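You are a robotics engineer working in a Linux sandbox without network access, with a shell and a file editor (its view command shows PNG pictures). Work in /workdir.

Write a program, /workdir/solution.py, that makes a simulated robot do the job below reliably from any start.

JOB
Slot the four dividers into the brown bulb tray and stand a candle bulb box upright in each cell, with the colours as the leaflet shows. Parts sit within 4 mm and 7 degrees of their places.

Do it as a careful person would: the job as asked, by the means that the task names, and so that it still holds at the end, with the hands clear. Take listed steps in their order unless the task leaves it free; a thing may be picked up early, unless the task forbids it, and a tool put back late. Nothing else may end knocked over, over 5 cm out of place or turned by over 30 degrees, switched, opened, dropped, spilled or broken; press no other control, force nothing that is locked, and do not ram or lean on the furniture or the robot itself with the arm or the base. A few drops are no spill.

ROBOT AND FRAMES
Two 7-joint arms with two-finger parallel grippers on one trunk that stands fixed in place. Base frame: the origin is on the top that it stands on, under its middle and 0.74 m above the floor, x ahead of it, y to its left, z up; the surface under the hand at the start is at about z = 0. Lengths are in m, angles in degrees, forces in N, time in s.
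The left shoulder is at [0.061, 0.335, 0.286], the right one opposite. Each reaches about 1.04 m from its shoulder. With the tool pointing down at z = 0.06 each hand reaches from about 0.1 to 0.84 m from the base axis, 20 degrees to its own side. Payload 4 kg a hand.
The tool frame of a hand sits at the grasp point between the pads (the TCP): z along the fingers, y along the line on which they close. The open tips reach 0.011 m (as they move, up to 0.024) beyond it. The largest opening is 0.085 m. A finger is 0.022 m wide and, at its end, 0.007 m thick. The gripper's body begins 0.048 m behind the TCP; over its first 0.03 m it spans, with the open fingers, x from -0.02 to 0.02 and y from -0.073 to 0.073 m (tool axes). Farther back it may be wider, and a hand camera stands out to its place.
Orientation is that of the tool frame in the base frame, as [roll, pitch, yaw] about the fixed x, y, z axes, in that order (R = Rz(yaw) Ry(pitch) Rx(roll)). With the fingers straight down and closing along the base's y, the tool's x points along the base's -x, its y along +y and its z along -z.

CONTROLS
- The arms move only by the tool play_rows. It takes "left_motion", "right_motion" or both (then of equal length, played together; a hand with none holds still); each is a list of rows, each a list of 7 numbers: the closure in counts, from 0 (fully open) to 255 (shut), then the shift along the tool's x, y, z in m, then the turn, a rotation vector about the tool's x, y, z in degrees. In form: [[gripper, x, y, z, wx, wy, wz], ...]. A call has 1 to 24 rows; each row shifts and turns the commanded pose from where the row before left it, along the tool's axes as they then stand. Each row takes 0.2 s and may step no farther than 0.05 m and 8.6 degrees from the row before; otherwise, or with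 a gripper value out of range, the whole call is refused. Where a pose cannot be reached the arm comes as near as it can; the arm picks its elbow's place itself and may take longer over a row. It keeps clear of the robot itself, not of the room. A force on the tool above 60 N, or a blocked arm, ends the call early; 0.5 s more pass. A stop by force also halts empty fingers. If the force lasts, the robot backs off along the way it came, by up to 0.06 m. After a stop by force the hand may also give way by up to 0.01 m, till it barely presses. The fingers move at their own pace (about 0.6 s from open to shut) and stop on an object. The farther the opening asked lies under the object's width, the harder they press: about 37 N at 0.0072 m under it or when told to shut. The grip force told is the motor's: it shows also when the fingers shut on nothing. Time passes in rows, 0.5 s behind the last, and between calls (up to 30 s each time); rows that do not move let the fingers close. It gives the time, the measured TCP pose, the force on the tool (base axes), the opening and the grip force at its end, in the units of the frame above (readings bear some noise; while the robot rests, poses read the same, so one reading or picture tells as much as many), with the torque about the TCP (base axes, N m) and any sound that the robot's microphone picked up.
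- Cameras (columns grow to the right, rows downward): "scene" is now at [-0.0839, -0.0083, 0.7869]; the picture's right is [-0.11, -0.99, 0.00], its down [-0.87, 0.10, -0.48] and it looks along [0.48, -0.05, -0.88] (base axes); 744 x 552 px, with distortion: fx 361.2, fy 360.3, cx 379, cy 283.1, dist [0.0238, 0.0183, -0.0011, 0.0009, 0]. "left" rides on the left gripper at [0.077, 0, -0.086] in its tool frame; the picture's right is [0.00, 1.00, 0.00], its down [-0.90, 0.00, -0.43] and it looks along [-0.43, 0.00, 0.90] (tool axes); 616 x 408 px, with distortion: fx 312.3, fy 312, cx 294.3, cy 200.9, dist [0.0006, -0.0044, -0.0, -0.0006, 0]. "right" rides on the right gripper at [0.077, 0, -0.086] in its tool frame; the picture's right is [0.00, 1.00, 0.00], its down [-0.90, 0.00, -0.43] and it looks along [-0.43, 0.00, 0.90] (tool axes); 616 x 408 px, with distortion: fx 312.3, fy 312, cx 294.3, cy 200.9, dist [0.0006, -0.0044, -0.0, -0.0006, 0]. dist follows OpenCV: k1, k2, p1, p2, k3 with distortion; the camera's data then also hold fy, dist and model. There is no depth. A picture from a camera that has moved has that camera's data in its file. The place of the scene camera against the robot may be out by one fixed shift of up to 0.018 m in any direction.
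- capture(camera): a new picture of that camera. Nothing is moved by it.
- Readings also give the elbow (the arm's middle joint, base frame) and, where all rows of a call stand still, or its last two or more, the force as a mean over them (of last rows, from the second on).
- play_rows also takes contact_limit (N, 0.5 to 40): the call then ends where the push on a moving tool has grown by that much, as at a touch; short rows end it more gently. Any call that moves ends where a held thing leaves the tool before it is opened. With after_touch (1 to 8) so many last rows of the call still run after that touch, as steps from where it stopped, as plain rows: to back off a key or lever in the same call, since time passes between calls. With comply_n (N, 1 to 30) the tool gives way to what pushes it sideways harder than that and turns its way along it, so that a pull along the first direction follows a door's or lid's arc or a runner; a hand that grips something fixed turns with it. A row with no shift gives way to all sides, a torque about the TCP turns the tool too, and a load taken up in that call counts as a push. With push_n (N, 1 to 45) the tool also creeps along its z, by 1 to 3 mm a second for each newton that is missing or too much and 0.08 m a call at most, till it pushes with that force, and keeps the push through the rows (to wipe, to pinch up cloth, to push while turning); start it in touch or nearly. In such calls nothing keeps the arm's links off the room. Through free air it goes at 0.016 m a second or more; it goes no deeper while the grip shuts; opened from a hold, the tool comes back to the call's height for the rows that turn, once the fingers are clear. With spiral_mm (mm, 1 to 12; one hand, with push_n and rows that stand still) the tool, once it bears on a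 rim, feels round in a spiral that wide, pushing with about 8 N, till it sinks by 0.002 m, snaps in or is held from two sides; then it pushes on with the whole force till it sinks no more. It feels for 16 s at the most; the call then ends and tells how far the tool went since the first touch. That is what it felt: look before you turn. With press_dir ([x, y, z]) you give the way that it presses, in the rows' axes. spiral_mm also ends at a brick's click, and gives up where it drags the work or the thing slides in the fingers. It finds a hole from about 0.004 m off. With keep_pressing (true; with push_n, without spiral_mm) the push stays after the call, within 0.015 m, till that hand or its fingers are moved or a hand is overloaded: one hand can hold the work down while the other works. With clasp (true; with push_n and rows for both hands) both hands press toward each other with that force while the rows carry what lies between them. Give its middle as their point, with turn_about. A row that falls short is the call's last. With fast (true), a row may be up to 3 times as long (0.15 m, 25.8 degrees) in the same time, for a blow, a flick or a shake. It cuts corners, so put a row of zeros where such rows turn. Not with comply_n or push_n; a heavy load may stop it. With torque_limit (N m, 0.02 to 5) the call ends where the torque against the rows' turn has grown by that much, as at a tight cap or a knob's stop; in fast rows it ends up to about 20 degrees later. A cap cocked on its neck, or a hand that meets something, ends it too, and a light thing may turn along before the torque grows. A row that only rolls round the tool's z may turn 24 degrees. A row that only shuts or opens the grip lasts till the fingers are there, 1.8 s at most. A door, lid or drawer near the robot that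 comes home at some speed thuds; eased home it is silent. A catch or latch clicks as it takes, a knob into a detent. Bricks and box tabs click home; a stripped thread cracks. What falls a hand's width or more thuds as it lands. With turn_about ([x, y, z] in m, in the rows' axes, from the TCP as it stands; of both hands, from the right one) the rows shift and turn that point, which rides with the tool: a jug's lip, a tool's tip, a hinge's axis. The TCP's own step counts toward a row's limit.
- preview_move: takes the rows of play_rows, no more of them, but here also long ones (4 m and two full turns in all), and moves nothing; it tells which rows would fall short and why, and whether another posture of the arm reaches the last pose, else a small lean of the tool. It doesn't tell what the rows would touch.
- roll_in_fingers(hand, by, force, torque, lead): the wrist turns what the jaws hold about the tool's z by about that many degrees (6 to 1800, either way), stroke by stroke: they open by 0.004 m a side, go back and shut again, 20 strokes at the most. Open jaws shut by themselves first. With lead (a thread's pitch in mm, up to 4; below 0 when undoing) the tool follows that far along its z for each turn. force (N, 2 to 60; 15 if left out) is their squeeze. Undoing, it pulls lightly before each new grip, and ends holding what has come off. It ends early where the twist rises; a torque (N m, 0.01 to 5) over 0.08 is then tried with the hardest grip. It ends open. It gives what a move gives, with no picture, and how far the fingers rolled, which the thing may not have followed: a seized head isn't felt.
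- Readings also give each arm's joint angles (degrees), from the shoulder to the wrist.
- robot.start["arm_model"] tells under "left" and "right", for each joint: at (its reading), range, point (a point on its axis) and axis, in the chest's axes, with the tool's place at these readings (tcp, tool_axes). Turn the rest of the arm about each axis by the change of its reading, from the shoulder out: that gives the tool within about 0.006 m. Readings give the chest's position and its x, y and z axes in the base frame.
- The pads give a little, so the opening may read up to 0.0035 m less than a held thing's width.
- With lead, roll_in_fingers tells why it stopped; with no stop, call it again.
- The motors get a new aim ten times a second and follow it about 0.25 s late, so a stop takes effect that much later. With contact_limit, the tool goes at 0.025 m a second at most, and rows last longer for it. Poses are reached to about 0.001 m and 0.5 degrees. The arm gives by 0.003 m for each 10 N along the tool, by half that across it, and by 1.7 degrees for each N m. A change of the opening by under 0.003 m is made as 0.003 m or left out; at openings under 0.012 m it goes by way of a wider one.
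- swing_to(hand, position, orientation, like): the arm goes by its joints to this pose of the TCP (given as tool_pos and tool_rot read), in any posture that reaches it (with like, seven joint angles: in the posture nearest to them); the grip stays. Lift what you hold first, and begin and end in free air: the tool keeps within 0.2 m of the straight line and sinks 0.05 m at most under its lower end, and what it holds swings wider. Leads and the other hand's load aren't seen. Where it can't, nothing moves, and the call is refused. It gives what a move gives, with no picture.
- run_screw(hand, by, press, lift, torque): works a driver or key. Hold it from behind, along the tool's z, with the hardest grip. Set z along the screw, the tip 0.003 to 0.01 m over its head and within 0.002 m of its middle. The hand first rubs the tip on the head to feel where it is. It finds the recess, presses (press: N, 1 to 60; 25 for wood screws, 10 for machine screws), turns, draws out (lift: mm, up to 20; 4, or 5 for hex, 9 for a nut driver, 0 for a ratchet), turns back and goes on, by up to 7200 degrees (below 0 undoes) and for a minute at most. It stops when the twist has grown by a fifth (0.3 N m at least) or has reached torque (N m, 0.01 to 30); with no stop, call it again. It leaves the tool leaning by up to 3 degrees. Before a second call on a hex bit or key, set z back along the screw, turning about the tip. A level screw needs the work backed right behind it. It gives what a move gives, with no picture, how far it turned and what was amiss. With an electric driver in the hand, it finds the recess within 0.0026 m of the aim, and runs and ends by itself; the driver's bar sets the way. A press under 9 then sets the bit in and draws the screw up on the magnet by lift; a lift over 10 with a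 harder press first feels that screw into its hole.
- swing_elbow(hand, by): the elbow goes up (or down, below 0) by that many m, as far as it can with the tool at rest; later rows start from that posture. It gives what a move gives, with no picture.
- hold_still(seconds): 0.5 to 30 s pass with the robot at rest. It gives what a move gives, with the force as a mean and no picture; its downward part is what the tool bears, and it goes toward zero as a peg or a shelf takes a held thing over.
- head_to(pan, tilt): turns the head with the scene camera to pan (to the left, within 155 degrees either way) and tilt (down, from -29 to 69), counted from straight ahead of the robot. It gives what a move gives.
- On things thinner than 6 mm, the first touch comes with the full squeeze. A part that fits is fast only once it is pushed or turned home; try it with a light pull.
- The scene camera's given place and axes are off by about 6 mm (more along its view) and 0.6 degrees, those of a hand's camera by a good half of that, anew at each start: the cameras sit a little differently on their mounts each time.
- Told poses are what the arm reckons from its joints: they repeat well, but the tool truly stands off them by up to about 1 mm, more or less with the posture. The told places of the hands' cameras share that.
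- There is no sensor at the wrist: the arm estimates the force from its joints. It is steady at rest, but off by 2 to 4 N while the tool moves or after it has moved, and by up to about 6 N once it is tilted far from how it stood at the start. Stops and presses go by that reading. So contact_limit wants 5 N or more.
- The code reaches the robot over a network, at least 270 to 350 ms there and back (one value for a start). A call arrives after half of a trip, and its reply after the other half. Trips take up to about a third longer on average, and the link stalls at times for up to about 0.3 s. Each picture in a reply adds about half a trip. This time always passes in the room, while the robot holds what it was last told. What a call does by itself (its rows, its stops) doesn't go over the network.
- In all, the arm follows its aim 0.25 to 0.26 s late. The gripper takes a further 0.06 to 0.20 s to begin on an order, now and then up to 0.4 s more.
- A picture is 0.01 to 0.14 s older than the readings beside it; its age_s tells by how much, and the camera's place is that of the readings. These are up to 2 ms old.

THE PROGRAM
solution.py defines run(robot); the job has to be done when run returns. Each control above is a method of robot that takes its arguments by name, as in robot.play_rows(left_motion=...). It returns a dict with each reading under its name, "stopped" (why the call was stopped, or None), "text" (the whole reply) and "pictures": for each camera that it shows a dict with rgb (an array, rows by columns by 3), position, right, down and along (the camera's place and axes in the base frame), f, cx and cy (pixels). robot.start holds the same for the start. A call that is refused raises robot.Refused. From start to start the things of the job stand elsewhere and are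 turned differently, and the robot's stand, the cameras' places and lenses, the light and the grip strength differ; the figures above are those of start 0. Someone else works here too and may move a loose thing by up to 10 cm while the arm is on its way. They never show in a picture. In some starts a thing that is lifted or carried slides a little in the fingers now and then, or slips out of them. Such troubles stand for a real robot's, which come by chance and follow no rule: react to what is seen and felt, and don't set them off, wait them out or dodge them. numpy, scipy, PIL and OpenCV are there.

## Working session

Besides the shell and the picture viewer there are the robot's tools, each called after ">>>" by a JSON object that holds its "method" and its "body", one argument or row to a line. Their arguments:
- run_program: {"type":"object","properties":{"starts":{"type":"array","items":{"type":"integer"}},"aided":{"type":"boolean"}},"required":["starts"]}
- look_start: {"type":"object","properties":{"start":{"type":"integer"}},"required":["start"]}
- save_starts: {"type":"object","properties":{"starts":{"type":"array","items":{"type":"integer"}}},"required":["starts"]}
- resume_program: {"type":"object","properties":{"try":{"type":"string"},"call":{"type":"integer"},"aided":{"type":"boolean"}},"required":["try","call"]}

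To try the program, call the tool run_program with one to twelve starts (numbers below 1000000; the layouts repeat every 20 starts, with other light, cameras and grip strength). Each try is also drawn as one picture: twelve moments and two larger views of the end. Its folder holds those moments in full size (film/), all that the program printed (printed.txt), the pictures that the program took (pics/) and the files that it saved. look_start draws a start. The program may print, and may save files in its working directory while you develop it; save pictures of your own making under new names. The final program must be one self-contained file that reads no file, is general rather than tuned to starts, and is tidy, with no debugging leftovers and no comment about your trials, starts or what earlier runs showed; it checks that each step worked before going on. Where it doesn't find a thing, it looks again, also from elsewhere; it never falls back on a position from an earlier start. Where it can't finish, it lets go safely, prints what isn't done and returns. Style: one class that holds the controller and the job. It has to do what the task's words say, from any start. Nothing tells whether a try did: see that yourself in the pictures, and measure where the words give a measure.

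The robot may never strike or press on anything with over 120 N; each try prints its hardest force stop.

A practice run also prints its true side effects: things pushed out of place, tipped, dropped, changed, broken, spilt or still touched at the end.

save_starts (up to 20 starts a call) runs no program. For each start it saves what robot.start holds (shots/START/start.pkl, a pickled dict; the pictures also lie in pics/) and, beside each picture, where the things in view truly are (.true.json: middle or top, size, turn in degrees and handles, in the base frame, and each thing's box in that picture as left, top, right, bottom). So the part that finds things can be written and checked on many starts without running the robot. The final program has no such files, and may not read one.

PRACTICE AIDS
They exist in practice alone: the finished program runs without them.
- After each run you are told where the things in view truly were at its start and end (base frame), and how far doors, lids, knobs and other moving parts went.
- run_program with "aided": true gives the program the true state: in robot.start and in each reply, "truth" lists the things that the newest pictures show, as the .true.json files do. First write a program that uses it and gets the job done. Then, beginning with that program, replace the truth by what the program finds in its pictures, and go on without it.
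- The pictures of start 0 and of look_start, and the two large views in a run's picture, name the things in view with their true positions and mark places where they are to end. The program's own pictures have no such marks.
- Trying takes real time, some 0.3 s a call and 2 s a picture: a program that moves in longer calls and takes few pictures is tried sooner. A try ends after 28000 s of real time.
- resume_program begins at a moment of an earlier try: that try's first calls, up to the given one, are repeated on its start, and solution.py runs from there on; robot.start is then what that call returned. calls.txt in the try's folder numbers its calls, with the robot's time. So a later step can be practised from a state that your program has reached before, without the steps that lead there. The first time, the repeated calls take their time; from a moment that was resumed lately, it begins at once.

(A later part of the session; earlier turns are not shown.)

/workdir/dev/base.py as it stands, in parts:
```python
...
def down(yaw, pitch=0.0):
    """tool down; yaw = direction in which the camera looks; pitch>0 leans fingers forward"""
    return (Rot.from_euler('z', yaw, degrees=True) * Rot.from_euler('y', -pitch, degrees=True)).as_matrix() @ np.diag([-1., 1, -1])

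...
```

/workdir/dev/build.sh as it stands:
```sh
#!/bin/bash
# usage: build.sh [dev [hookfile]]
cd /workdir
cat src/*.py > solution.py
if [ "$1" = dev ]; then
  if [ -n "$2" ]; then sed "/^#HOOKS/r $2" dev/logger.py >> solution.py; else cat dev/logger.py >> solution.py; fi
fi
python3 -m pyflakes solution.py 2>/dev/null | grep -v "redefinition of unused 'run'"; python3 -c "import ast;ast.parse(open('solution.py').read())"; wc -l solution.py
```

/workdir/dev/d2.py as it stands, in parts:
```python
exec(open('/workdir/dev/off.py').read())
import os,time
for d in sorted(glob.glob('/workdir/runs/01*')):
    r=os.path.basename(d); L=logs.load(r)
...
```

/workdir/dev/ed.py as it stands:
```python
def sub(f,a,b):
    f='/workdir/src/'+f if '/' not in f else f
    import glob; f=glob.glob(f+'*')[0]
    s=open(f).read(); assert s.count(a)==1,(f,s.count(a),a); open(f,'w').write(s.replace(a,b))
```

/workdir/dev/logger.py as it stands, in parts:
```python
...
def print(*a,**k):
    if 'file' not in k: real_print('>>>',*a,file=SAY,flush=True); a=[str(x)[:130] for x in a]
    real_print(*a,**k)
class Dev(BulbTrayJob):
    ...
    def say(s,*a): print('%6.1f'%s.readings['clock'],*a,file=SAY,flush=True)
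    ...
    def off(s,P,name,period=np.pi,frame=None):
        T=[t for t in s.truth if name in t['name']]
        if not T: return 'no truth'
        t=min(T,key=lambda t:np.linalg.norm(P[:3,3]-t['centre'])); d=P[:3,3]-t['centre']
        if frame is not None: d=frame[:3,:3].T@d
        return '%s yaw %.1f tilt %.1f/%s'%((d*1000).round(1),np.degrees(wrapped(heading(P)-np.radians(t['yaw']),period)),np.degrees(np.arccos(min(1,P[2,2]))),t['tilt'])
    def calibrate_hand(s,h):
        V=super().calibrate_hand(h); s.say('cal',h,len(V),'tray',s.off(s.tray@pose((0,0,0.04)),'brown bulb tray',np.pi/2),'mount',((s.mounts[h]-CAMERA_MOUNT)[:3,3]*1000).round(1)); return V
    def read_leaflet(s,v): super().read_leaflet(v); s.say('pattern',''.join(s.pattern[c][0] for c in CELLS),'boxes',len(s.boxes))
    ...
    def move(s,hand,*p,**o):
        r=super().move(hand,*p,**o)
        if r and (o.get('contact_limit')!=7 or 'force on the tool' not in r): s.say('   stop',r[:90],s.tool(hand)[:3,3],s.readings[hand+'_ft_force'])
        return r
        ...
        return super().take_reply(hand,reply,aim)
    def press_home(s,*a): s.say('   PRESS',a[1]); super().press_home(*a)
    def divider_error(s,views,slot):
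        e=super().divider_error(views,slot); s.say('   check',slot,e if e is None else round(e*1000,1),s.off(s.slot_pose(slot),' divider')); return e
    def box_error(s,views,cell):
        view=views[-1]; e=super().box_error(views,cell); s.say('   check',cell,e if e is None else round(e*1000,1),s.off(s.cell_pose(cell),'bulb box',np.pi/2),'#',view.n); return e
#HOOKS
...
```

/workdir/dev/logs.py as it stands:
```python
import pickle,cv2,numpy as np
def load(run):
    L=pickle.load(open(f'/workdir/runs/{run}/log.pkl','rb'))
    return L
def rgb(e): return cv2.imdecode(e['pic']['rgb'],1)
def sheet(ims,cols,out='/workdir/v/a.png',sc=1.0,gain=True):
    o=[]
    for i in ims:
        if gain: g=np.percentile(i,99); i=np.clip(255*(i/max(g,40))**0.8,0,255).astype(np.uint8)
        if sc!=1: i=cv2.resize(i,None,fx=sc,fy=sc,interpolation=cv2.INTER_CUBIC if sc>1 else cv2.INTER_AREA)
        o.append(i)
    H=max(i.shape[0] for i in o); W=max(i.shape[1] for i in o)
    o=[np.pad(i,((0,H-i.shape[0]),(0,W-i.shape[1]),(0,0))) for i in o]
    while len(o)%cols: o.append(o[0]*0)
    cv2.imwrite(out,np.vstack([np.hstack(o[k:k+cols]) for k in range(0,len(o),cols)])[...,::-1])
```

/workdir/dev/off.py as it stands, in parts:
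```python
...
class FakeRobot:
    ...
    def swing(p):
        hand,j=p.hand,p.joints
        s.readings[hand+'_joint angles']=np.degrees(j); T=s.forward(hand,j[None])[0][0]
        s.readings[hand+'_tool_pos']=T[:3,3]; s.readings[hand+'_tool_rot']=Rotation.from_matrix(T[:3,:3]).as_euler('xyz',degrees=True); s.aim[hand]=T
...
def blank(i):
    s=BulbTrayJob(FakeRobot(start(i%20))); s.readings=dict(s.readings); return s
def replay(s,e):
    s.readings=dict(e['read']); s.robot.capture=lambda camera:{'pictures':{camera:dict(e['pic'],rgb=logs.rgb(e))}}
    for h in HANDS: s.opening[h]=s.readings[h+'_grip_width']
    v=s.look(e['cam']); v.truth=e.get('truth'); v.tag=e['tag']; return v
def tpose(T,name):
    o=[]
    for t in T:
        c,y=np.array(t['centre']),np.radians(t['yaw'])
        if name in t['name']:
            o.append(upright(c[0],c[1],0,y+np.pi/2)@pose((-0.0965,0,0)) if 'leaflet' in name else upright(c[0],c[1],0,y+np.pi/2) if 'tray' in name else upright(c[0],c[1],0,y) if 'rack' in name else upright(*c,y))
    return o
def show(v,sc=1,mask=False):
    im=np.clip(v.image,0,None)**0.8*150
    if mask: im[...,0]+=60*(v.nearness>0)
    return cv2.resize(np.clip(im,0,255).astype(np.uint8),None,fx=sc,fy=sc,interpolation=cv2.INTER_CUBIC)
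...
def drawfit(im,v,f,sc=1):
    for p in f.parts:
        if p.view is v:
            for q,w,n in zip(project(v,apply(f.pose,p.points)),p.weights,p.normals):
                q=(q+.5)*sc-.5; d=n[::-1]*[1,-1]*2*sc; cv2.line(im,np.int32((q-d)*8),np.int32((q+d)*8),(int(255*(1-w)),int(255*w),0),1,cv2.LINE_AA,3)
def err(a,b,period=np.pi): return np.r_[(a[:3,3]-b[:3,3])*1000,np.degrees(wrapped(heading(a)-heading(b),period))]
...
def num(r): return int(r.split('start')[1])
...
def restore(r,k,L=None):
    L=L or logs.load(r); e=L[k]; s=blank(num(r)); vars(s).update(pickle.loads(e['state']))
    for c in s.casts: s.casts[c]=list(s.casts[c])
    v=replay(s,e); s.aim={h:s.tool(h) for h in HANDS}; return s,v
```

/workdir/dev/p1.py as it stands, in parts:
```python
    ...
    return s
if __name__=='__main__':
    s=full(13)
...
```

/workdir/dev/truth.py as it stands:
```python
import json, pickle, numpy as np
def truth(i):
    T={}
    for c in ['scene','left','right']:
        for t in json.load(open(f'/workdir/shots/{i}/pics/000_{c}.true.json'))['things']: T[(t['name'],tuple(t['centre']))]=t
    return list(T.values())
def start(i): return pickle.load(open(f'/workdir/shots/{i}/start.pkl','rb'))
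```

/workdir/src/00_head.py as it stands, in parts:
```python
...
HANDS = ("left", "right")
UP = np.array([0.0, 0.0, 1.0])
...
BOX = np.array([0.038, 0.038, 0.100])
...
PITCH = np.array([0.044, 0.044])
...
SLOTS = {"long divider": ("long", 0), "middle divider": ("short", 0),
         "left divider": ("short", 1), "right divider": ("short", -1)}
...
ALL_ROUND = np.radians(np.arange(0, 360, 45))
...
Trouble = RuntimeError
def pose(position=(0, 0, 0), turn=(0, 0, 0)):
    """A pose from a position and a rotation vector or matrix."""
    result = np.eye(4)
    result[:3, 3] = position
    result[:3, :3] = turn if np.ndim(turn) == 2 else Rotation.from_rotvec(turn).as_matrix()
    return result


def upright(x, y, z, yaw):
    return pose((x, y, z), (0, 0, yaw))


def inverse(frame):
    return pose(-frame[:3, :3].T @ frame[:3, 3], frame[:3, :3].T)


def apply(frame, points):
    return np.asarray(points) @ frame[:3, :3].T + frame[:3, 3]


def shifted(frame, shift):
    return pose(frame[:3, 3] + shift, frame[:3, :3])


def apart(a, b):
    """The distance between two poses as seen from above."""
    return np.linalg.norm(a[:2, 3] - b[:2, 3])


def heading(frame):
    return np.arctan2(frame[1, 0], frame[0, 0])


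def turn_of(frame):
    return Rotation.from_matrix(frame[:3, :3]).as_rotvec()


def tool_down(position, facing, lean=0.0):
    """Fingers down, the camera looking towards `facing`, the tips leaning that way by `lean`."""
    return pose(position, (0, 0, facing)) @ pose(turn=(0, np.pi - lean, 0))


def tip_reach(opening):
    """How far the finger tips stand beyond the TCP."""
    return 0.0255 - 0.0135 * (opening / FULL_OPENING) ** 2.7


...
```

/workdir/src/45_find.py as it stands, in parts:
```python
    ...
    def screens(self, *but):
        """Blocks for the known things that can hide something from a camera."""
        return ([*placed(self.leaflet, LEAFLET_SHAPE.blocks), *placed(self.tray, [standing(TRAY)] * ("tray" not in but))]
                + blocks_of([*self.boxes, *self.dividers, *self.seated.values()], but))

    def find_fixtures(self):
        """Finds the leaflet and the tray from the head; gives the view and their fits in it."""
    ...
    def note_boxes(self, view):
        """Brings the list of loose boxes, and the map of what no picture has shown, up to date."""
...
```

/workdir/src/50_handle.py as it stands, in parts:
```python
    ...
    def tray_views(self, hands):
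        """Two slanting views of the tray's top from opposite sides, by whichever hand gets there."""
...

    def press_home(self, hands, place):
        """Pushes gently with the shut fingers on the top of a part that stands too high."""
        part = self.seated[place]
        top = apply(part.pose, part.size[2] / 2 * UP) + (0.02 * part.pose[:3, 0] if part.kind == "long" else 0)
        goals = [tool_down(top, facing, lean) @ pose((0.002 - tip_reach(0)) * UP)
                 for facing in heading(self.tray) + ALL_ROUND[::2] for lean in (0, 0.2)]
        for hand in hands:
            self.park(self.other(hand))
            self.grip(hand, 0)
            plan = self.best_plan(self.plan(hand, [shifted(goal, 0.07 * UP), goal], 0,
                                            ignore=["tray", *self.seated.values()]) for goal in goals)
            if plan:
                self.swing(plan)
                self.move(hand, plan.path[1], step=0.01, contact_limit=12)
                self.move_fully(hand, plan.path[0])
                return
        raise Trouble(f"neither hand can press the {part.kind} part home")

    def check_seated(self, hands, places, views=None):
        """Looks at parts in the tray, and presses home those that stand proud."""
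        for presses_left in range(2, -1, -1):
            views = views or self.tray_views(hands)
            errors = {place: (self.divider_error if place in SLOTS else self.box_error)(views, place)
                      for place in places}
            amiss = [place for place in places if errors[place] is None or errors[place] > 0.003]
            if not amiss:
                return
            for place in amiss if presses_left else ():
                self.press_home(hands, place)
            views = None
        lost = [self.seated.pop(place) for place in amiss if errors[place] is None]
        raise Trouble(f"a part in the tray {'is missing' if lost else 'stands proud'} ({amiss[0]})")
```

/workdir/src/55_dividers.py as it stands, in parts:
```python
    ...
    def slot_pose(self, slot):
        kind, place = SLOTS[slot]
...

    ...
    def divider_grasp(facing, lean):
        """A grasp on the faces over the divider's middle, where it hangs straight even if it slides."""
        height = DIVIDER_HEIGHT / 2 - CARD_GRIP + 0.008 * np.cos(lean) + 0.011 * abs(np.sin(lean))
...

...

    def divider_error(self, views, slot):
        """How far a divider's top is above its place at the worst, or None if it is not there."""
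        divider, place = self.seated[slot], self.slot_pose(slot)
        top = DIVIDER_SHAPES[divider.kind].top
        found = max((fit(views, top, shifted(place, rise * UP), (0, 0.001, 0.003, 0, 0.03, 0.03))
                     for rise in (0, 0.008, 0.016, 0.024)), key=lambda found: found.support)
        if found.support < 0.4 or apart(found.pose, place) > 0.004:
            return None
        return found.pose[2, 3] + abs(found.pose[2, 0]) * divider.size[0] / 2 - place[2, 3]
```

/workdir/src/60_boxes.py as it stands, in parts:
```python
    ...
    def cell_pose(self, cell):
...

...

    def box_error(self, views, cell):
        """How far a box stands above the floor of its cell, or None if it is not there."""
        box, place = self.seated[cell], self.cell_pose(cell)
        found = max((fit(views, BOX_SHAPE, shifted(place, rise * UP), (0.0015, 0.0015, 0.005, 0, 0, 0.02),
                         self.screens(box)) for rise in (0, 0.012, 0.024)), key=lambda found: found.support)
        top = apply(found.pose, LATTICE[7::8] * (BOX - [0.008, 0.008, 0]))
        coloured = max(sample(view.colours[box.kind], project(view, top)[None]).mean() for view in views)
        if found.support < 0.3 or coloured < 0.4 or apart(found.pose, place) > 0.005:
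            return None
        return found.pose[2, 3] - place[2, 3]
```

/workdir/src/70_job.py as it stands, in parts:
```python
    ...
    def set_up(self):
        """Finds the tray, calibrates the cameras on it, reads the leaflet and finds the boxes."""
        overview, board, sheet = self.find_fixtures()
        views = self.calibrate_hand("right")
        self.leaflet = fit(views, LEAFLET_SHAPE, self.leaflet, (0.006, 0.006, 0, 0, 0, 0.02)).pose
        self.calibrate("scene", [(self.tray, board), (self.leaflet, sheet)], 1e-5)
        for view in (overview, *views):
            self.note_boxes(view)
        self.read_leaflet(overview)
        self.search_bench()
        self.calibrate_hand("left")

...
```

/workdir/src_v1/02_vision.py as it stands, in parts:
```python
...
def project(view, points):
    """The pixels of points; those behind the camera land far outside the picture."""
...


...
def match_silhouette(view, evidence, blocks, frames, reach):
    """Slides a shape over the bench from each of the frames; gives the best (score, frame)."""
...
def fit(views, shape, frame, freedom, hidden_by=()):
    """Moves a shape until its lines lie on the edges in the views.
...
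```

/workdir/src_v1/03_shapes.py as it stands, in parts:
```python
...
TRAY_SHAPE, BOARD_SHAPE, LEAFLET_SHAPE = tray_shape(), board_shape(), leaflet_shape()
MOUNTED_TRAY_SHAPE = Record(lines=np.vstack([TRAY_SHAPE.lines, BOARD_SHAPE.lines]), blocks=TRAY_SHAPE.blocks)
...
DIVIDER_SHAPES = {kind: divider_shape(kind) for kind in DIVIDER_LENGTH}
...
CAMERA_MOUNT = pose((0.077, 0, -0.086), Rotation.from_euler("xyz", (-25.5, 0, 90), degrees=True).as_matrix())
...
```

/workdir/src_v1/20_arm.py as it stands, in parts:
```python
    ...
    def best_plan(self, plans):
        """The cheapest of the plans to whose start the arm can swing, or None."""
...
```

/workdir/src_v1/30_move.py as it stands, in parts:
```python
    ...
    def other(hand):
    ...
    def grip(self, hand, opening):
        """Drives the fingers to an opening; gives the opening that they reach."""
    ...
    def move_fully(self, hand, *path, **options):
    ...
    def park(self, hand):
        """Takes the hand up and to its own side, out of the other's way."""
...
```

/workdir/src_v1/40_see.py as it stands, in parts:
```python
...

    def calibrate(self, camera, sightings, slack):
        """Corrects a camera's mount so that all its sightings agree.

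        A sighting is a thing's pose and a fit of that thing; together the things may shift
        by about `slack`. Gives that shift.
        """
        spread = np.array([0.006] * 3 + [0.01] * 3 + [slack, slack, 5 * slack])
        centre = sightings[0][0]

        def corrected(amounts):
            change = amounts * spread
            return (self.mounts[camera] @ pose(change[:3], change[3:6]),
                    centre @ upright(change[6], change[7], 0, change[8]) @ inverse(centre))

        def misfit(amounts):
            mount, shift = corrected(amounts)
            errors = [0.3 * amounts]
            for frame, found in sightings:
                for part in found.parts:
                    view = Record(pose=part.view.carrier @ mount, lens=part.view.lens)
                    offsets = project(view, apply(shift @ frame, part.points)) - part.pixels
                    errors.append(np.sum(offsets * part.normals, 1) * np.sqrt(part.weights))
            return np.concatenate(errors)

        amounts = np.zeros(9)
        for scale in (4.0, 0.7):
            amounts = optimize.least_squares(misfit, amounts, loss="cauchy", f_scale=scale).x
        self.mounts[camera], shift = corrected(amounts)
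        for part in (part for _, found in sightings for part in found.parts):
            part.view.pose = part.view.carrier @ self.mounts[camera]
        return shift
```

```bash
cd /workdir && cat > dev/c1.py <<'E'
exec(open('/workdir/dev/off.py').read())
def cal_views(r,hand,L):
    ks=[k for k,e in enumerate(L) if e['tag'].startswith('calibrate_hand') and e['cam']==hand]
    s,_=restore(r,ks[0],L); V=[replay(s,L[k]) for k in ks]; return s,V,ks
if __name__=='__main__':
  for r in sys.argv[1:]:
    L=logs.load(r); s,V,ks=cal_views(r,'left',L); T=tpose(L[ks[0]]['truth'],'brown bulb tray')[0]
    print(r,'start',err(s.tray,T)); ims=[]
    for scale in (1.0,0.25):
        freedom, fits = scale * np.array([0.004, 0.004, 0.005, 0.01, 0.01, 0.012]), []
        for view in V:
            matched = match_silhouette(view, view.colours["brown"], TRAY_SHAPE.blocks, [s.tray], 0.04)[1]
            f=max((fit([view], MOUNTED_TRAY_SHAPE, start, freedom, s.screens("tray")) for start in (s.tray, matched)), key=lambda found: found.support); fits.append(f)
            c=view.carrier
            print('  lean %.0f facing %.0f'%(np.degrees(np.arccos(-c[2,2])),np.degrees(heading(c))),'%.2f'%f.support,f.count,err(f.pose,T),np.degrees(turn_of(inverse(T)@f.pose)))
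            if scale<1: im=show(view); drawfit(im,view,f); ims.append(im)
        shift=s.calibrate('left',[(s.tray,f) for f in fits if f.support>.5],0.02); s.tray=shift@s.tray
        print(err(s.tray,T),np.degrees(turn_of(s.mounts['left']@inverse(CAMERA_MOUNT))),(s.mounts['left']-CAMERA_MOUNT)[:3,3]*1000)
    logs.sheet(ims,3,gain=False)
E
python3 dev/c1.py 012_start7 012_start3
```

```text
012_start7 start [ 0.39  1.38 -0.    0.27]
  lean 0 facing -165 0.81 86 [ 1.66  2.44  0.65 -0.33] [ 0.28 -0.69 -0.32]
  lean 0 facing -165 0.80 65 [ 0.76  2.54  0.24 -0.38] [ 0.25 -0.33 -0.38]
  lean 0 facing 75 0.80 52 [ 1.42 -0.78  0.71 -0.33] [-0.06  0.17 -0.33]
  lean 0 facing 15 0.77 65 [ 0.34 -0.9   0.2  -0.59] [ 0.47 -0.28 -0.59]
  lean 0 facing -75 0.84 52 [-1.14  1.1   0.8  -0.28] [ 0.55 -0.06 -0.28]
  lean 20 facing -75 0.83 66 [-2.24  1.86 -0.27 -0.28] [ 0.63 -0.11 -0.28]
  lean 28 facing 75 0.80 59 [ 0.05 -0.64  1.11 -0.63] [-0.27  0.41 -0.63]
[ 0.18  0.66 -0.   -2.03] [-0.22  0.46  1.7 ] [-0.89 -0.89  0.1 ]
  lean 0 facing -165 0.81 86 [ 0.21  0.37 -0.03 -2.05] [ 0.15 -0.13 -2.05]
  lean 0 facing -165 0.80 65 [ 0.09  1.01 -0.26 -2.1 ] [ 0.21  0.12 -2.1 ]
  lean 0 facing 75 0.79 52 [ 0.31  0.63  0.19 -2.01] [ 0.11 -0.11 -2.01]
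  lean 0 facing 15 0.72 65 [ 0.73  0.66 -0.31 -2.19] [ 0.16 -0.48 -2.19]
  lean 0 facing -75 0.84 52 [ 0.4   0.49  0.32 -1.99] [ 0.04  0.02 -1.99]
  lean 20 facing -75 0.81 66 [-0.2   1.03 -0.48 -1.95] [ 0.17 -0.42 -1.95]
  lean 28 facing 75 0.77 59 [-0.75  0.44  0.12 -1.99] [-0.08 -0.42 -1.99]
[ 0.17  0.65 -0.   -2.06] [-0.22  0.46  1.73] [-0.92 -0.85  0.1 ]
012_start3 start [-0.71  0.35 -0.   -0.17]
  lean 0 facing -165 0.76 86 [-2.31 -6.02  1.74 -0.13] [-0.53 -0.03 -0.13]
  lean 0 facing -165 0.71 65 [-1.96 -4.28  1.64 -0.24] [-0.81  0.81 -0.23]
  lean 0 facing 75 0.77 52 [-1.94  1.76  2.11 -0.21] [ 0.2   0.14 -0.22]
  lean 0 facing 15 0.73 64 [ 1.79  2.43  1.73 -0.33] [ 0.42 -0.9  -0.33]
  lean 0 facing -75 0.78 52 [ 3.11 -2.92  2.42 -0.11] [-0.38 -0.54 -0.11]
  lean 20 facing -75 0.78 65 [ 4.5  -1.2   2.95  0.2 ] [-0.32 -0.75  0.2 ]
  lean 28 facing 75 0.75 46 [-0.49  3.41  1.34 -0.26] [ 0.4  -0.31 -0.26]
[ 0.08 -0.84 -0.    2.76] [-0.31 -0.65 -2.94] [ 0.28 -1.05  2.62]
  lean 0 facing -165 0.74 86 [ 0.08 -0.71 -0.04  2.8 ] [-0.03 -0.35  2.8 ]
  lean 0 facing -165 0.69 65 [-0.01 -1.05 -0.42  2.76] [-0.2   0.12  2.76]
  lean 0 facing 75 0.76 52 [ 0.03 -1.27  0.1   2.7 ] [-0.15  0.    2.7 ]
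  lean 0 facing 15 0.72 64 [ 0.07 -0.72 -0.38  2.65] [-0.02 -0.24  2.65]
  lean 0 facing -75 0.78 52 [ 0.   -1.13  0.29  2.82] [ 0.04 -0.07  2.82]
  lean 20 facing -75 0.76 65 [ 0.45 -0.2   0.19  2.84] [-0.02  0.43  2.84]
  lean 28 facing 75 0.70 46 [ 1.03 -0.43  0.54  2.48] [0.07 0.47 2.48]
[ 0.08 -0.83 -0.    2.84] [-0.3  -0.65 -3.03] [ 0.28 -1.08  2.63]
```

View /workdir/v/a.png

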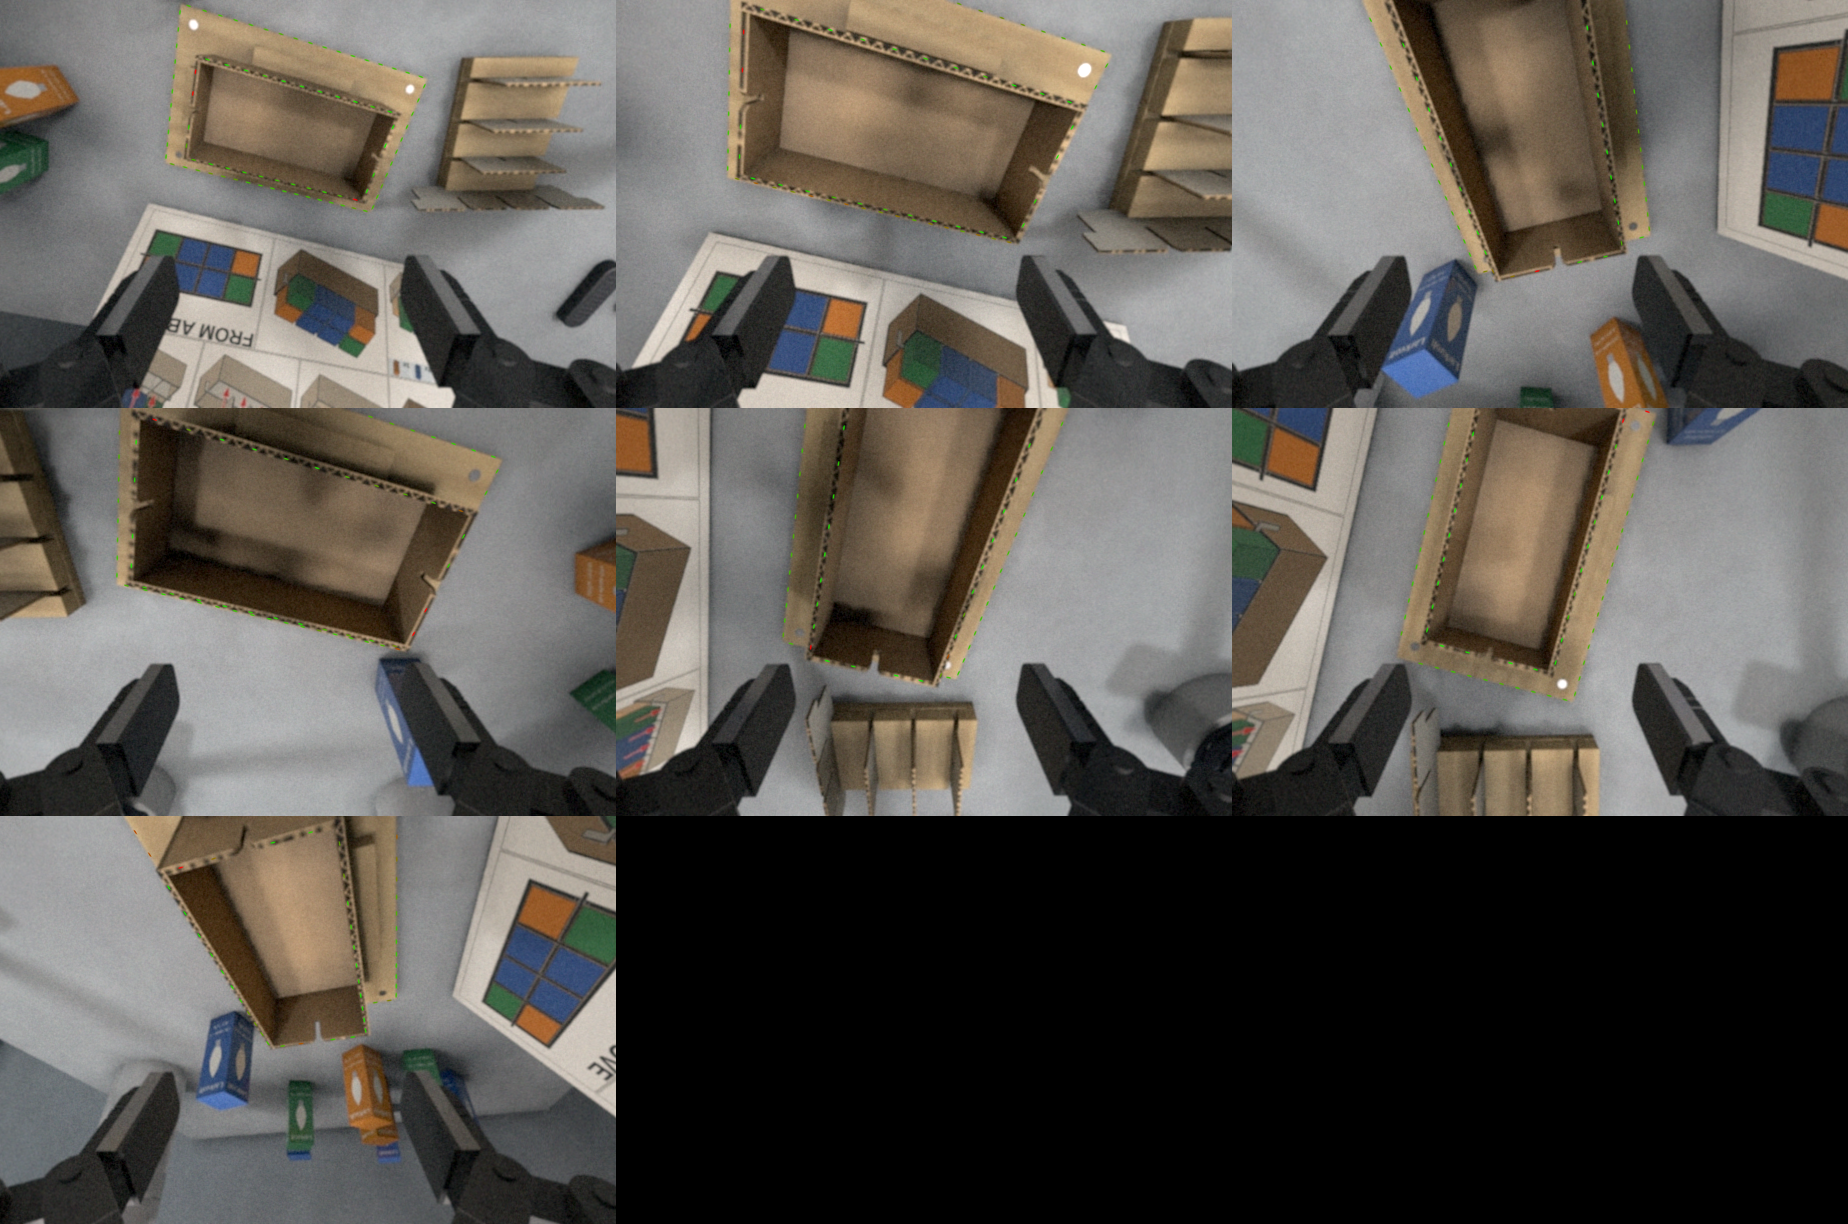

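```bash
cd /workdir && cat > dev/c2.py <<'E'
exec(open('/workdir/dev/off.py').read())
import os,time,pickle
def cal_views(r,hand,L):
    ks=[k for k,e in enumerate(L) if e['tag'].startswith('calibrate_hand') and e['cam']==hand]
    s,_=restore(r,ks[0],L); V=[replay(s,L[k]) for k in ks]; return s,V,ks
out=[]
for d in sorted(glob.glob('/workdir/runs/01*')):
    r=os.path.basename(d); L=logs.load(r)
    for hand in HANDS:
        s,V,ks=cal_views(r,hand,L); T=tpose(L[ks[0]]['truth'],'brown bulb tray')[0]; t0=s.tray
        for scale in (1.0,0.25):
            freedom, fits = scale * np.array([0.004, 0.004, 0.005, 0.01, 0.01, 0.012]), []
            for view in V:
                matched = match_silhouette(view, view.colours["brown"], TRAY_SHAPE.blocks, [s.tray], 0.04)[1]
                fits.append(max((fit([view], MOUNTED_TRAY_SHAPE, start, freedom, s.screens("tray")) for start in (s.tray, matched)), key=lambda found: found.support))
            s.tray=s.calibrate(hand,[(s.tray,f) for f in fits if f.support>.5],0.02)@s.tray
        for f in fits:
            for p in f.parts: p.view=Record(carrier=p.view.carrier,lens=p.view.lens,pose=p.view.pose)
        out.append(dict(r=r,hand=hand,T=T,t0=t0,fits=fits,tray=s.tray))
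pickle.dump(out,open('/workdir/v/cal.pkl','wb'))
E
time python3 dev/c2.py; cat > dev/c3.py <<'E'
exec(open('/workdir/dev/off.py').read())
import pickle,time
D=pickle.load(open('/workdir/v/cal.pkl','rb'))
def cal(d,wob=(0.0006,0.002),rot=0.006,edge=1.0):
    parts=[p for f in d['fits'] if f.support>.5 for p in f.parts]
    spread=np.r_[[0.0035]*3,[rot]*3,0.02,0.02,0.1,np.tile([wob[0]]*3+[wob[1]]*3,len(parts))]
    centre=d['t0']
    def corr(a):
        c=a*spread; return CAMERA_MOUNT@pose(c[:3],c[3:6]),centre@upright(c[6],c[7],0,c[8]),c[9:].reshape(-1,6)
    def mis(a,sc):
        m,t,w=corr(a); e=[a]
        for p,k in zip(parts,w):
            v=Record(pose=p.view.carrier@pose(k[:3],k[3:])@m,lens=p.view.lens)
            o=np.sum((project(v,apply(t,p.points))-p.pixels)*p.normals,1)*np.sqrt(p.weights)
            e.append(edge*o/(1+(o/sc)**2)**0.25)
        return np.concatenate(e)
    a=np.zeros(len(spread))
    a=optimize.least_squares(mis,a,args=(1.0,),ftol=1e-4).x
    return corr(a)
E0=np.array([err(d['tray'],d['T']) for d in D]); print('old rms',np.sqrt((E0**2).mean(0)),'max',np.abs(E0).max(0))
for wob,rot,edge in [((0.0006,0.002),0.006,1),((0.0006,0.002),0.004,1),((0.0006,0.004),0.004,1),((0.0004,0.001),0.004,2),((0.001,0.002),0.003,2),((0.0006,0.002),0.0003,1)]:
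    t=time.time(); R=[cal(d,wob,rot,edge) for d in D]; E=np.array([err(r[1],d['T']) for r,d in zip(R,D)])
    W=np.vstack([r[2] for r in R])
    print(wob,rot,edge,'rms',np.sqrt((E**2).mean(0)),'max',np.abs(E).max(0),'mean',E.mean(0),'wob',W.std(0)*1000,'%.2fs'%((time.time()-t)/len(D)))
E
python3 dev/c3.py
```

```text
old rms [0.35 0.5  0.   0.6 ] max [1.2  1.38 0.   2.84]
(0.0006, 0.002) 0.006 1 rms [0.36 0.42 0.   0.2 ] max [1.25 1.13 0.   0.49] mean [-0.08 -0.01 -0.   -0.06] wob [0.15 0.16 0.17 0.52 0.55 0.5 ] 0.14s
(0.0006, 0.002) 0.004 1 rms [0.36 0.43 0.   0.21] max [1.25 1.13 0.   0.48] mean [-0.08 -0.01 -0.   -0.07] wob [0.15 0.16 0.17 0.57 0.57 0.5 ] 0.13s
(0.0006, 0.004) 0.004 1 rms [0.39 0.38 0.   0.21] max [1.27 1.   0.   0.45] mean [-0.14 -0.04 -0.   -0.08] wob [0.15 0.13 0.18 1.23 1.31 0.93] 0.14s
(0.0004, 0.001) 0.004 2 rms [0.36 0.42 0.   0.22] max [1.25 1.12 0.   0.53] mean [-0.08 -0.01 -0.   -0.05] wob [0.17 0.18 0.2  0.45 0.55 0.5 ] 0.13s
(0.001, 0.002) 0.003 2 rms [0.39 0.39 0.   0.21] max [1.27 1.02 0.   0.47] mean [-0.15 -0.03 -0.   -0.08] wob [0.25 0.21 0.25 0.99 1.41 0.94] 0.14s
(0.0006, 0.002) 0.0003 1 rms [0.39 0.45 0.   0.25] max [1.29 1.21 0.   0.57] mean [-0.09 -0.03 -0.   -0.1 ] wob [0.2  0.2  0.17 1.21 1.08 0.55] 0.13s
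real	1m7.440s
user	1m7.265s
sys	0m1.391s
```

```bash
cd /workdir && cat > /tmp/e.py <<'E'
exec(open('/workdir/dev/ed.py').read())
s=open('/workdir/src/40_see.py').read()
a=s.index('    def calibrate(')
s=s[:a]+'''    def calibrate(self, camera, sightings, slack):
        """Corrects a camera's mount so that all its sightings agree.

        A sighting is a thing's pose and a fit of that thing; together the things may shift
        by about `slack`, and each picture may be slightly off by itself. Gives that shift.
        """
        nominal, play = (CAMERA_MOUNT, (0.0035, 0.005)) if camera in HANDS else (np.eye(4), (0.012, 0.01))
        parts = [(frame, part) for frame, found in sightings for part in found.parts]
        spread = np.r_[slack, slack, 5 * slack, np.repeat(play + (0.0006, 0.002) * len(parts), 3)]
        centre = sightings[0][0]

        def corrected(amounts):
            x, y, yaw, *errors = amounts * spread
            mount, *wobbles = (pose(*error) for error in np.reshape(errors, (-1, 2, 3)))
            return centre @ upright(x, y, 0, yaw) @ inverse(centre), nominal @ mount, wobbles

        def misfit(amounts):
            shift, mount, wobbles = corrected(amounts)
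            errors = [amounts]
            for (frame, part), wobble in zip(parts, wobbles):
                view = Record(pose=part.view.carrier @ wobble @ mount, lens=part.view.lens)
                offsets = project(view, apply(shift @ frame, part.points)) - part.pixels
                misses = np.sum(offsets * part.normals, 1) * np.sqrt(part.weights)
                errors.append(misses / (1 + misses ** 2) ** 0.25)
            return np.concatenate(errors)

        shift, self.mounts[camera], _ = corrected(optimize.least_squares(misfit, 0 * spread, ftol=1e-4).x)
        for _, part in parts:
            part.view.pose = part.view.carrier @ self.mounts[camera]
        return shift
'''
open('/workdir/src/40_see.py','w').write(s)
s=open('/workdir/src/50_handle.py').read()
a=s.index('    def press_home')
s=s[:a]+'''    def reach_over_tray(self, hands, goals, opening):
        """Swings a hand to above one of the goals; gives the hand and that goal."""
        for hand in hands:
            self.park(self.other(hand))
            self.grip(hand, opening)
            plan = self.best_plan(self.plan(hand, [shifted(goal, 0.07 * UP), goal], opening,
                                            ignore=["tray", *self.seated.values()]) for goal in goals)
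            if plan:
                self.swing(plan)
                return hand, plan.path[1]
        raise Trouble("neither hand gets over the tray")

    def check_seated(self, hands, places, views=None):
        """Looks at parts in the tray, and pushes home those that stand proud."""
        for pushes_left in (2, 1, 0):
            views = views or self.tray_views(hands)
            rises = {place: (self.divider_rise if place in SLOTS else self.box_rise)(views, place) for place in places}
            amiss = [place for place in places if rises[place] is None or np.max(rises[place]) > 0.003]
            if not amiss:
                return
            for place in amiss if pushes_left else ():
                (self.straighten_divider if place in SLOTS else self.press_box)(hands, place, rises[place])
            views = None
        lost = [self.seated.pop(place) for place in amiss if rises[place] is None]
        raise Trouble(f"a part in the tray {'is missing' if lost else 'stands proud'} ({amiss[0]})")
'''
open('/workdir/src/50_handle.py','w').write(s)
s=open('/workdir/src/55_dividers.py').read()
a=s.index('    def divider_error')
s=s[:a]+'''    def divider_rise(self, views, slot):
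        """How far each end of a divider is above its place, or None if it is not there."""
        shape, place = DIVIDER_SHAPES[SLOTS[slot][0]], self.slot_pose(slot)
        starts = [place @ pose(rise * UP, (0, slope * rise / shape.size[0], 0))
                  for rise, slope in ((0, 0), (0.008, 0), (0.016, 0), (0.024, 0), (0.012, 2), (0.012, -2))]
        found = max((fit(views, shape.top, start, (0, 0.001, 0.003, 0, 0.03, 0.02)) for start in starts),
                    key=lambda found: found.support)
        if found.support < 0.4 or apart(found.pose, place) > 0.005:
            return None
        return found.pose[2, 3] - place[2, 3] + found.pose[2, 0] * shape.size[0] * np.array([-0.5, 0.5])

    def straighten_divider(self, hands, slot, rise):
        """Pinches a divider near its high end, which brings it into line, and pushes it down."""
        if rise is None:
            return
        length = self.seated[slot].size[0]
        along = (1.5 if SLOTS[slot][0] == "long" else 0.5) * PITCH[1] * np.sign(rise[1] - rise[0])
        height = np.interp(along, (-length / 2, length / 2), rise)
        goals = [self.slot_pose(slot) @ pose((along, 0, height + 0.007)) @ self.divider_grasp(facing, lean)
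                 for facing in (0, np.pi) for lean in (0, 0.2, -0.2)]
        hand, goal = self.reach_over_tray(hands, goals, 0.016)
        if not self.move(hand, goal, step=0.01, contact_limit=7):
            self.grip(hand, 0)
            self.move(hand, shifted(goal, -(height + 0.003) * UP), step=0.005, contact_limit=10)
            self.grip(hand, 0.016)
        self.move_fully(hand, shifted(goal, 0.07 * UP))
'''
open('/workdir/src/55_dividers.py','w').write(s)
sub('60','def box_error(','def box_rise(')
s=open('/workdir/src/60_boxes.py').read()
s+='''
    def press_box(self, hands, cell, _):
        """Pushes gently with the shut fingers on the top of a box."""
        goals = [self.cell_pose(cell) @ tool_down(BOX[2] / 2 * UP, facing, lean) @ pose((0.002 - tip_reach(0)) * UP)
                 for facing in ALL_ROUND[::2] for lean in (0, 0.2)]
        hand, goal = self.reach_over_tray(hands, goals, 0)
        self.move(hand, goal, step=0.01, contact_limit=12)
        self.move_fully(hand, shifted(goal, 0.07 * UP))
'''
open('/workdir/src/60_boxes.py','w').write(s)
s=open('/workdir/dev/logger.py').read()
s=s.replace("def press_home(s,*a): s.say('   PRESS',a[1]); super().press_home(*a)","def press_box(s,*a): s.say('   PRESS',a[1]); super().press_box(*a)\n    def straighten_divider(s,*a): s.say('   STRAIGHTEN',a[1]); super().straighten_divider(*a)")
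s=s.replace('box_error','box_rise').replace('divider_error','divider_rise').replace("s.say('   check',slot,e if e is None else round(e*1000,1)","s.say('   check',slot,e if e is None else (e*1000).round(1)")
open('/workdir/dev/logger.py','w').write(s)
E
python3 /tmp/e.py; cat > dev/c4.py <<'E'
exec(open('/workdir/dev/off.py').read())
# replays set_up on logged pictures
import os
for r in sys.argv[1:]:
    L=logs.load(r); s=blank(num(r)); it=iter(L)
    s.overview=lambda *a:replay(s,next(it))
    def look_at(hand,*a):
        global cur
        e=L[len(seen)+1]
        if not e['tag'].startswith('calibrate') or e['cam']!=hand: raise Trouble()
        seen.append(e); return replay(s,e)
    seen=[]; s.look_at=look_at
    overview, board, sheet = s.find_fixtures()
    views = s.calibrate_hand("right")
    s.leaflet = fit(views, LEAFLET_SHAPE, s.leaflet, (0.006, 0.006, 0, 0, 0, 0.02)).pose
    s.calibrate("scene", [(s.tray, board), (s.leaflet, sheet)], 1e-5)
    s.note_boxes(overview); T=truth(num(r)); B=tpose(T,'bulb box')
    print(r,err(s.tray,tpose(T,'brown bulb tray')[0]),np.array([min(apart(b.pose,t) for t in B)*1000 for b in s.boxes]))
E
python3 dev/c4.py 012_start{3,7,9,13,4,5,6,10,11,14,15,17}
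```

```text
012_start3 [-0.68  0.34 -0.   -0.02] [0.2  2.24 3.52 1.83 4.04 2.9  1.32]
012_start7 [ 0.36  1.13 -0.    0.31] [2.29 3.85 4.5  4.05 3.07 2.34 5.26]
012_start9 [ 0.32 -0.64 -0.   -0.03] [7.49 0.45 3.68 4.17 4.79 6.63 5.39 2.64]
012_start13 [ 0.01 -0.25 -0.   -0.41] [2.04 1.54 0.88 0.64 2.49]
012_start4 [ 0.49 -0.65 -0.   -0.29] [2.29 3.95 2.15 9.57 4.18 5.57 1.29]
012_start5 [-0.06  0.18 -0.   -0.15] [3.11 2.2  2.32 1.23 4.36 3.76 2.01]
012_start6 [ 0.16  0.37 -0.   -0.14] [1.14 1.48 1.14 1.75 0.44 1.03 0.76]
012_start10 [-0.26  0.01 -0.    0.13] [1.22 0.52 0.55 1.12 1.11 1.06 0.86 0.79]
012_start11 [-1.25 -0.19 -0.    0.44] [2.5  1.41 2.49 4.08 1.44 5.4  3.33 3.42]
012_start14 [-0.71  0.14 -0.   -0.06] [0.11 4.34 1.94 2.29 1.03 1.81 2.46 3.23]
012_start15 [-0.35 -0.06  0.   -0.01] [8.38 2.36 2.82 5.52 0.24 6.14 5.3  8.88]
012_start17 [ 0.09  0.09 -0.    0.16] [2.83 2.51 4.37 5.61 2.62 1.25 2.11]
```

```bash
cd /workdir && cp src/40_see.py /tmp/new40.py && cp src_v1/40_see.py src/40_see.py && python3 dev/c4.py 012_start{7,9,4,11,15,17}; cp /tmp/new40.py src/40_see.py; sed -i 's|errors.append(misses / (1|errors.append(3 * misses / (1|; s/(0.0006, 0.002) \* len/(0.0004, 0.001) * len/' src/40_see.py; python3 dev/c4.py 012_start{7,9,4,11,15,17}; python3 - <<'E'
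import re
s=open('/workdir/dev/c3.py').read()
s=re.sub(r"for wob,rot,edge in \[.*\]:","for wob,rot,edge in [((0.0004,0.001),0.005,3),((0.0004,0.001),0.005,2)]:",s); exec(s)
E
```

```text
012_start7 [ 0.39  1.38 -0.    0.27] [1.82 3.91 4.49 4.66 3.13 2.92 5.43]
012_start9 [ 0.38 -0.7  -0.   -0.08] [6.64 2.47 0.08 3.62 2.99 5.29 2.73 1.43]
012_start4 [ 0.51 -0.81 -0.    0.03] [9.42 7.62 4.19 5.77 3.39 9.16]
012_start11 [-1.2  -0.38 -0.    0.62] [3.31 4.44 6.27 3.5  2.34 7.18 7.9  2.69]
012_start15 [-0.36 -0.17  0.    0.39] [ 9.16  5.8   6.84  5.4   6.24 11.54  8.18  4.72]
012_start17 [ 0.11  0.19 -0.    0.24] [4.67 2.04 3.38 3.91 1.59 5.26 2.84]
012_start7 [ 0.33  1.05 -0.    0.04] [3.3  4.21 3.71 4.8  2.76 2.04 5.08]
012_start9 [ 0.28 -0.66 -0.   -0.11] [7.61 0.46 3.36 3.8  4.84 6.99 5.02 2.59]
012_start4 [ 0.44 -0.64 -0.   -0.23] [1.73 3.05 4.24 3.62 4.37 6.64 0.34]
012_start11 [-1.26 -0.12 -0.    0.3 ] [4.34 0.98 1.89 2.9  1.09 4.19 4.23 4.77]
012_start15 [-0.71  2.6   0.    0.18] [ 7.49  1.79  1.37  4.42  1.85  5.87  6.56 11.42]
012_start17 [ 0.06  0.08 -0.    0.09] [2.75 1.44 5.57 4.87 2.53 2.67 1.17]
old rms [0.35 0.5  0.   0.6 ] max [1.2  1.38 0.   2.84]
(0.0004, 0.001) 0.005 3 rms [0.36 0.4  0.   0.24] max [1.26 1.06 0.   0.7 ] mean [-0.11 -0.02 -0.   -0.04] wob [0.2  0.19 0.22 0.63 0.97 0.75] 0.14s
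(0.0004, 0.001) 0.005 2 rms [0.36 0.42 0.   0.23] max [1.25 1.12 0.   0.62] mean [-0.08 -0.01 -0.   -0.04] wob [0.17 0.18 0.2  0.43 0.55 0.5 ] 0.14s
```

```bash
cd /workdir && cp /tmp/new40.py src/40_see.py && dev/build.sh dev && cat > dev/brief.sh <<'E'
#!/bin/bash
# usage: brief.sh 013  -> unusual lines of each run
for d in /workdir/runs/$1_*; do echo "== $(basename $d) $(tail -1 $d/say.txt)"; grep -E "lowered|PRESS|STRAIGHTEN|SLIP|stop|HEARD|BLOCKED|Trying|Stopped|None|NOTE" $d/say.txt | cut -c1-${2:-150} | head -${3:-14}; done
E
chmod +x dev/brief.sh
```

```text
1627 solution.py
```

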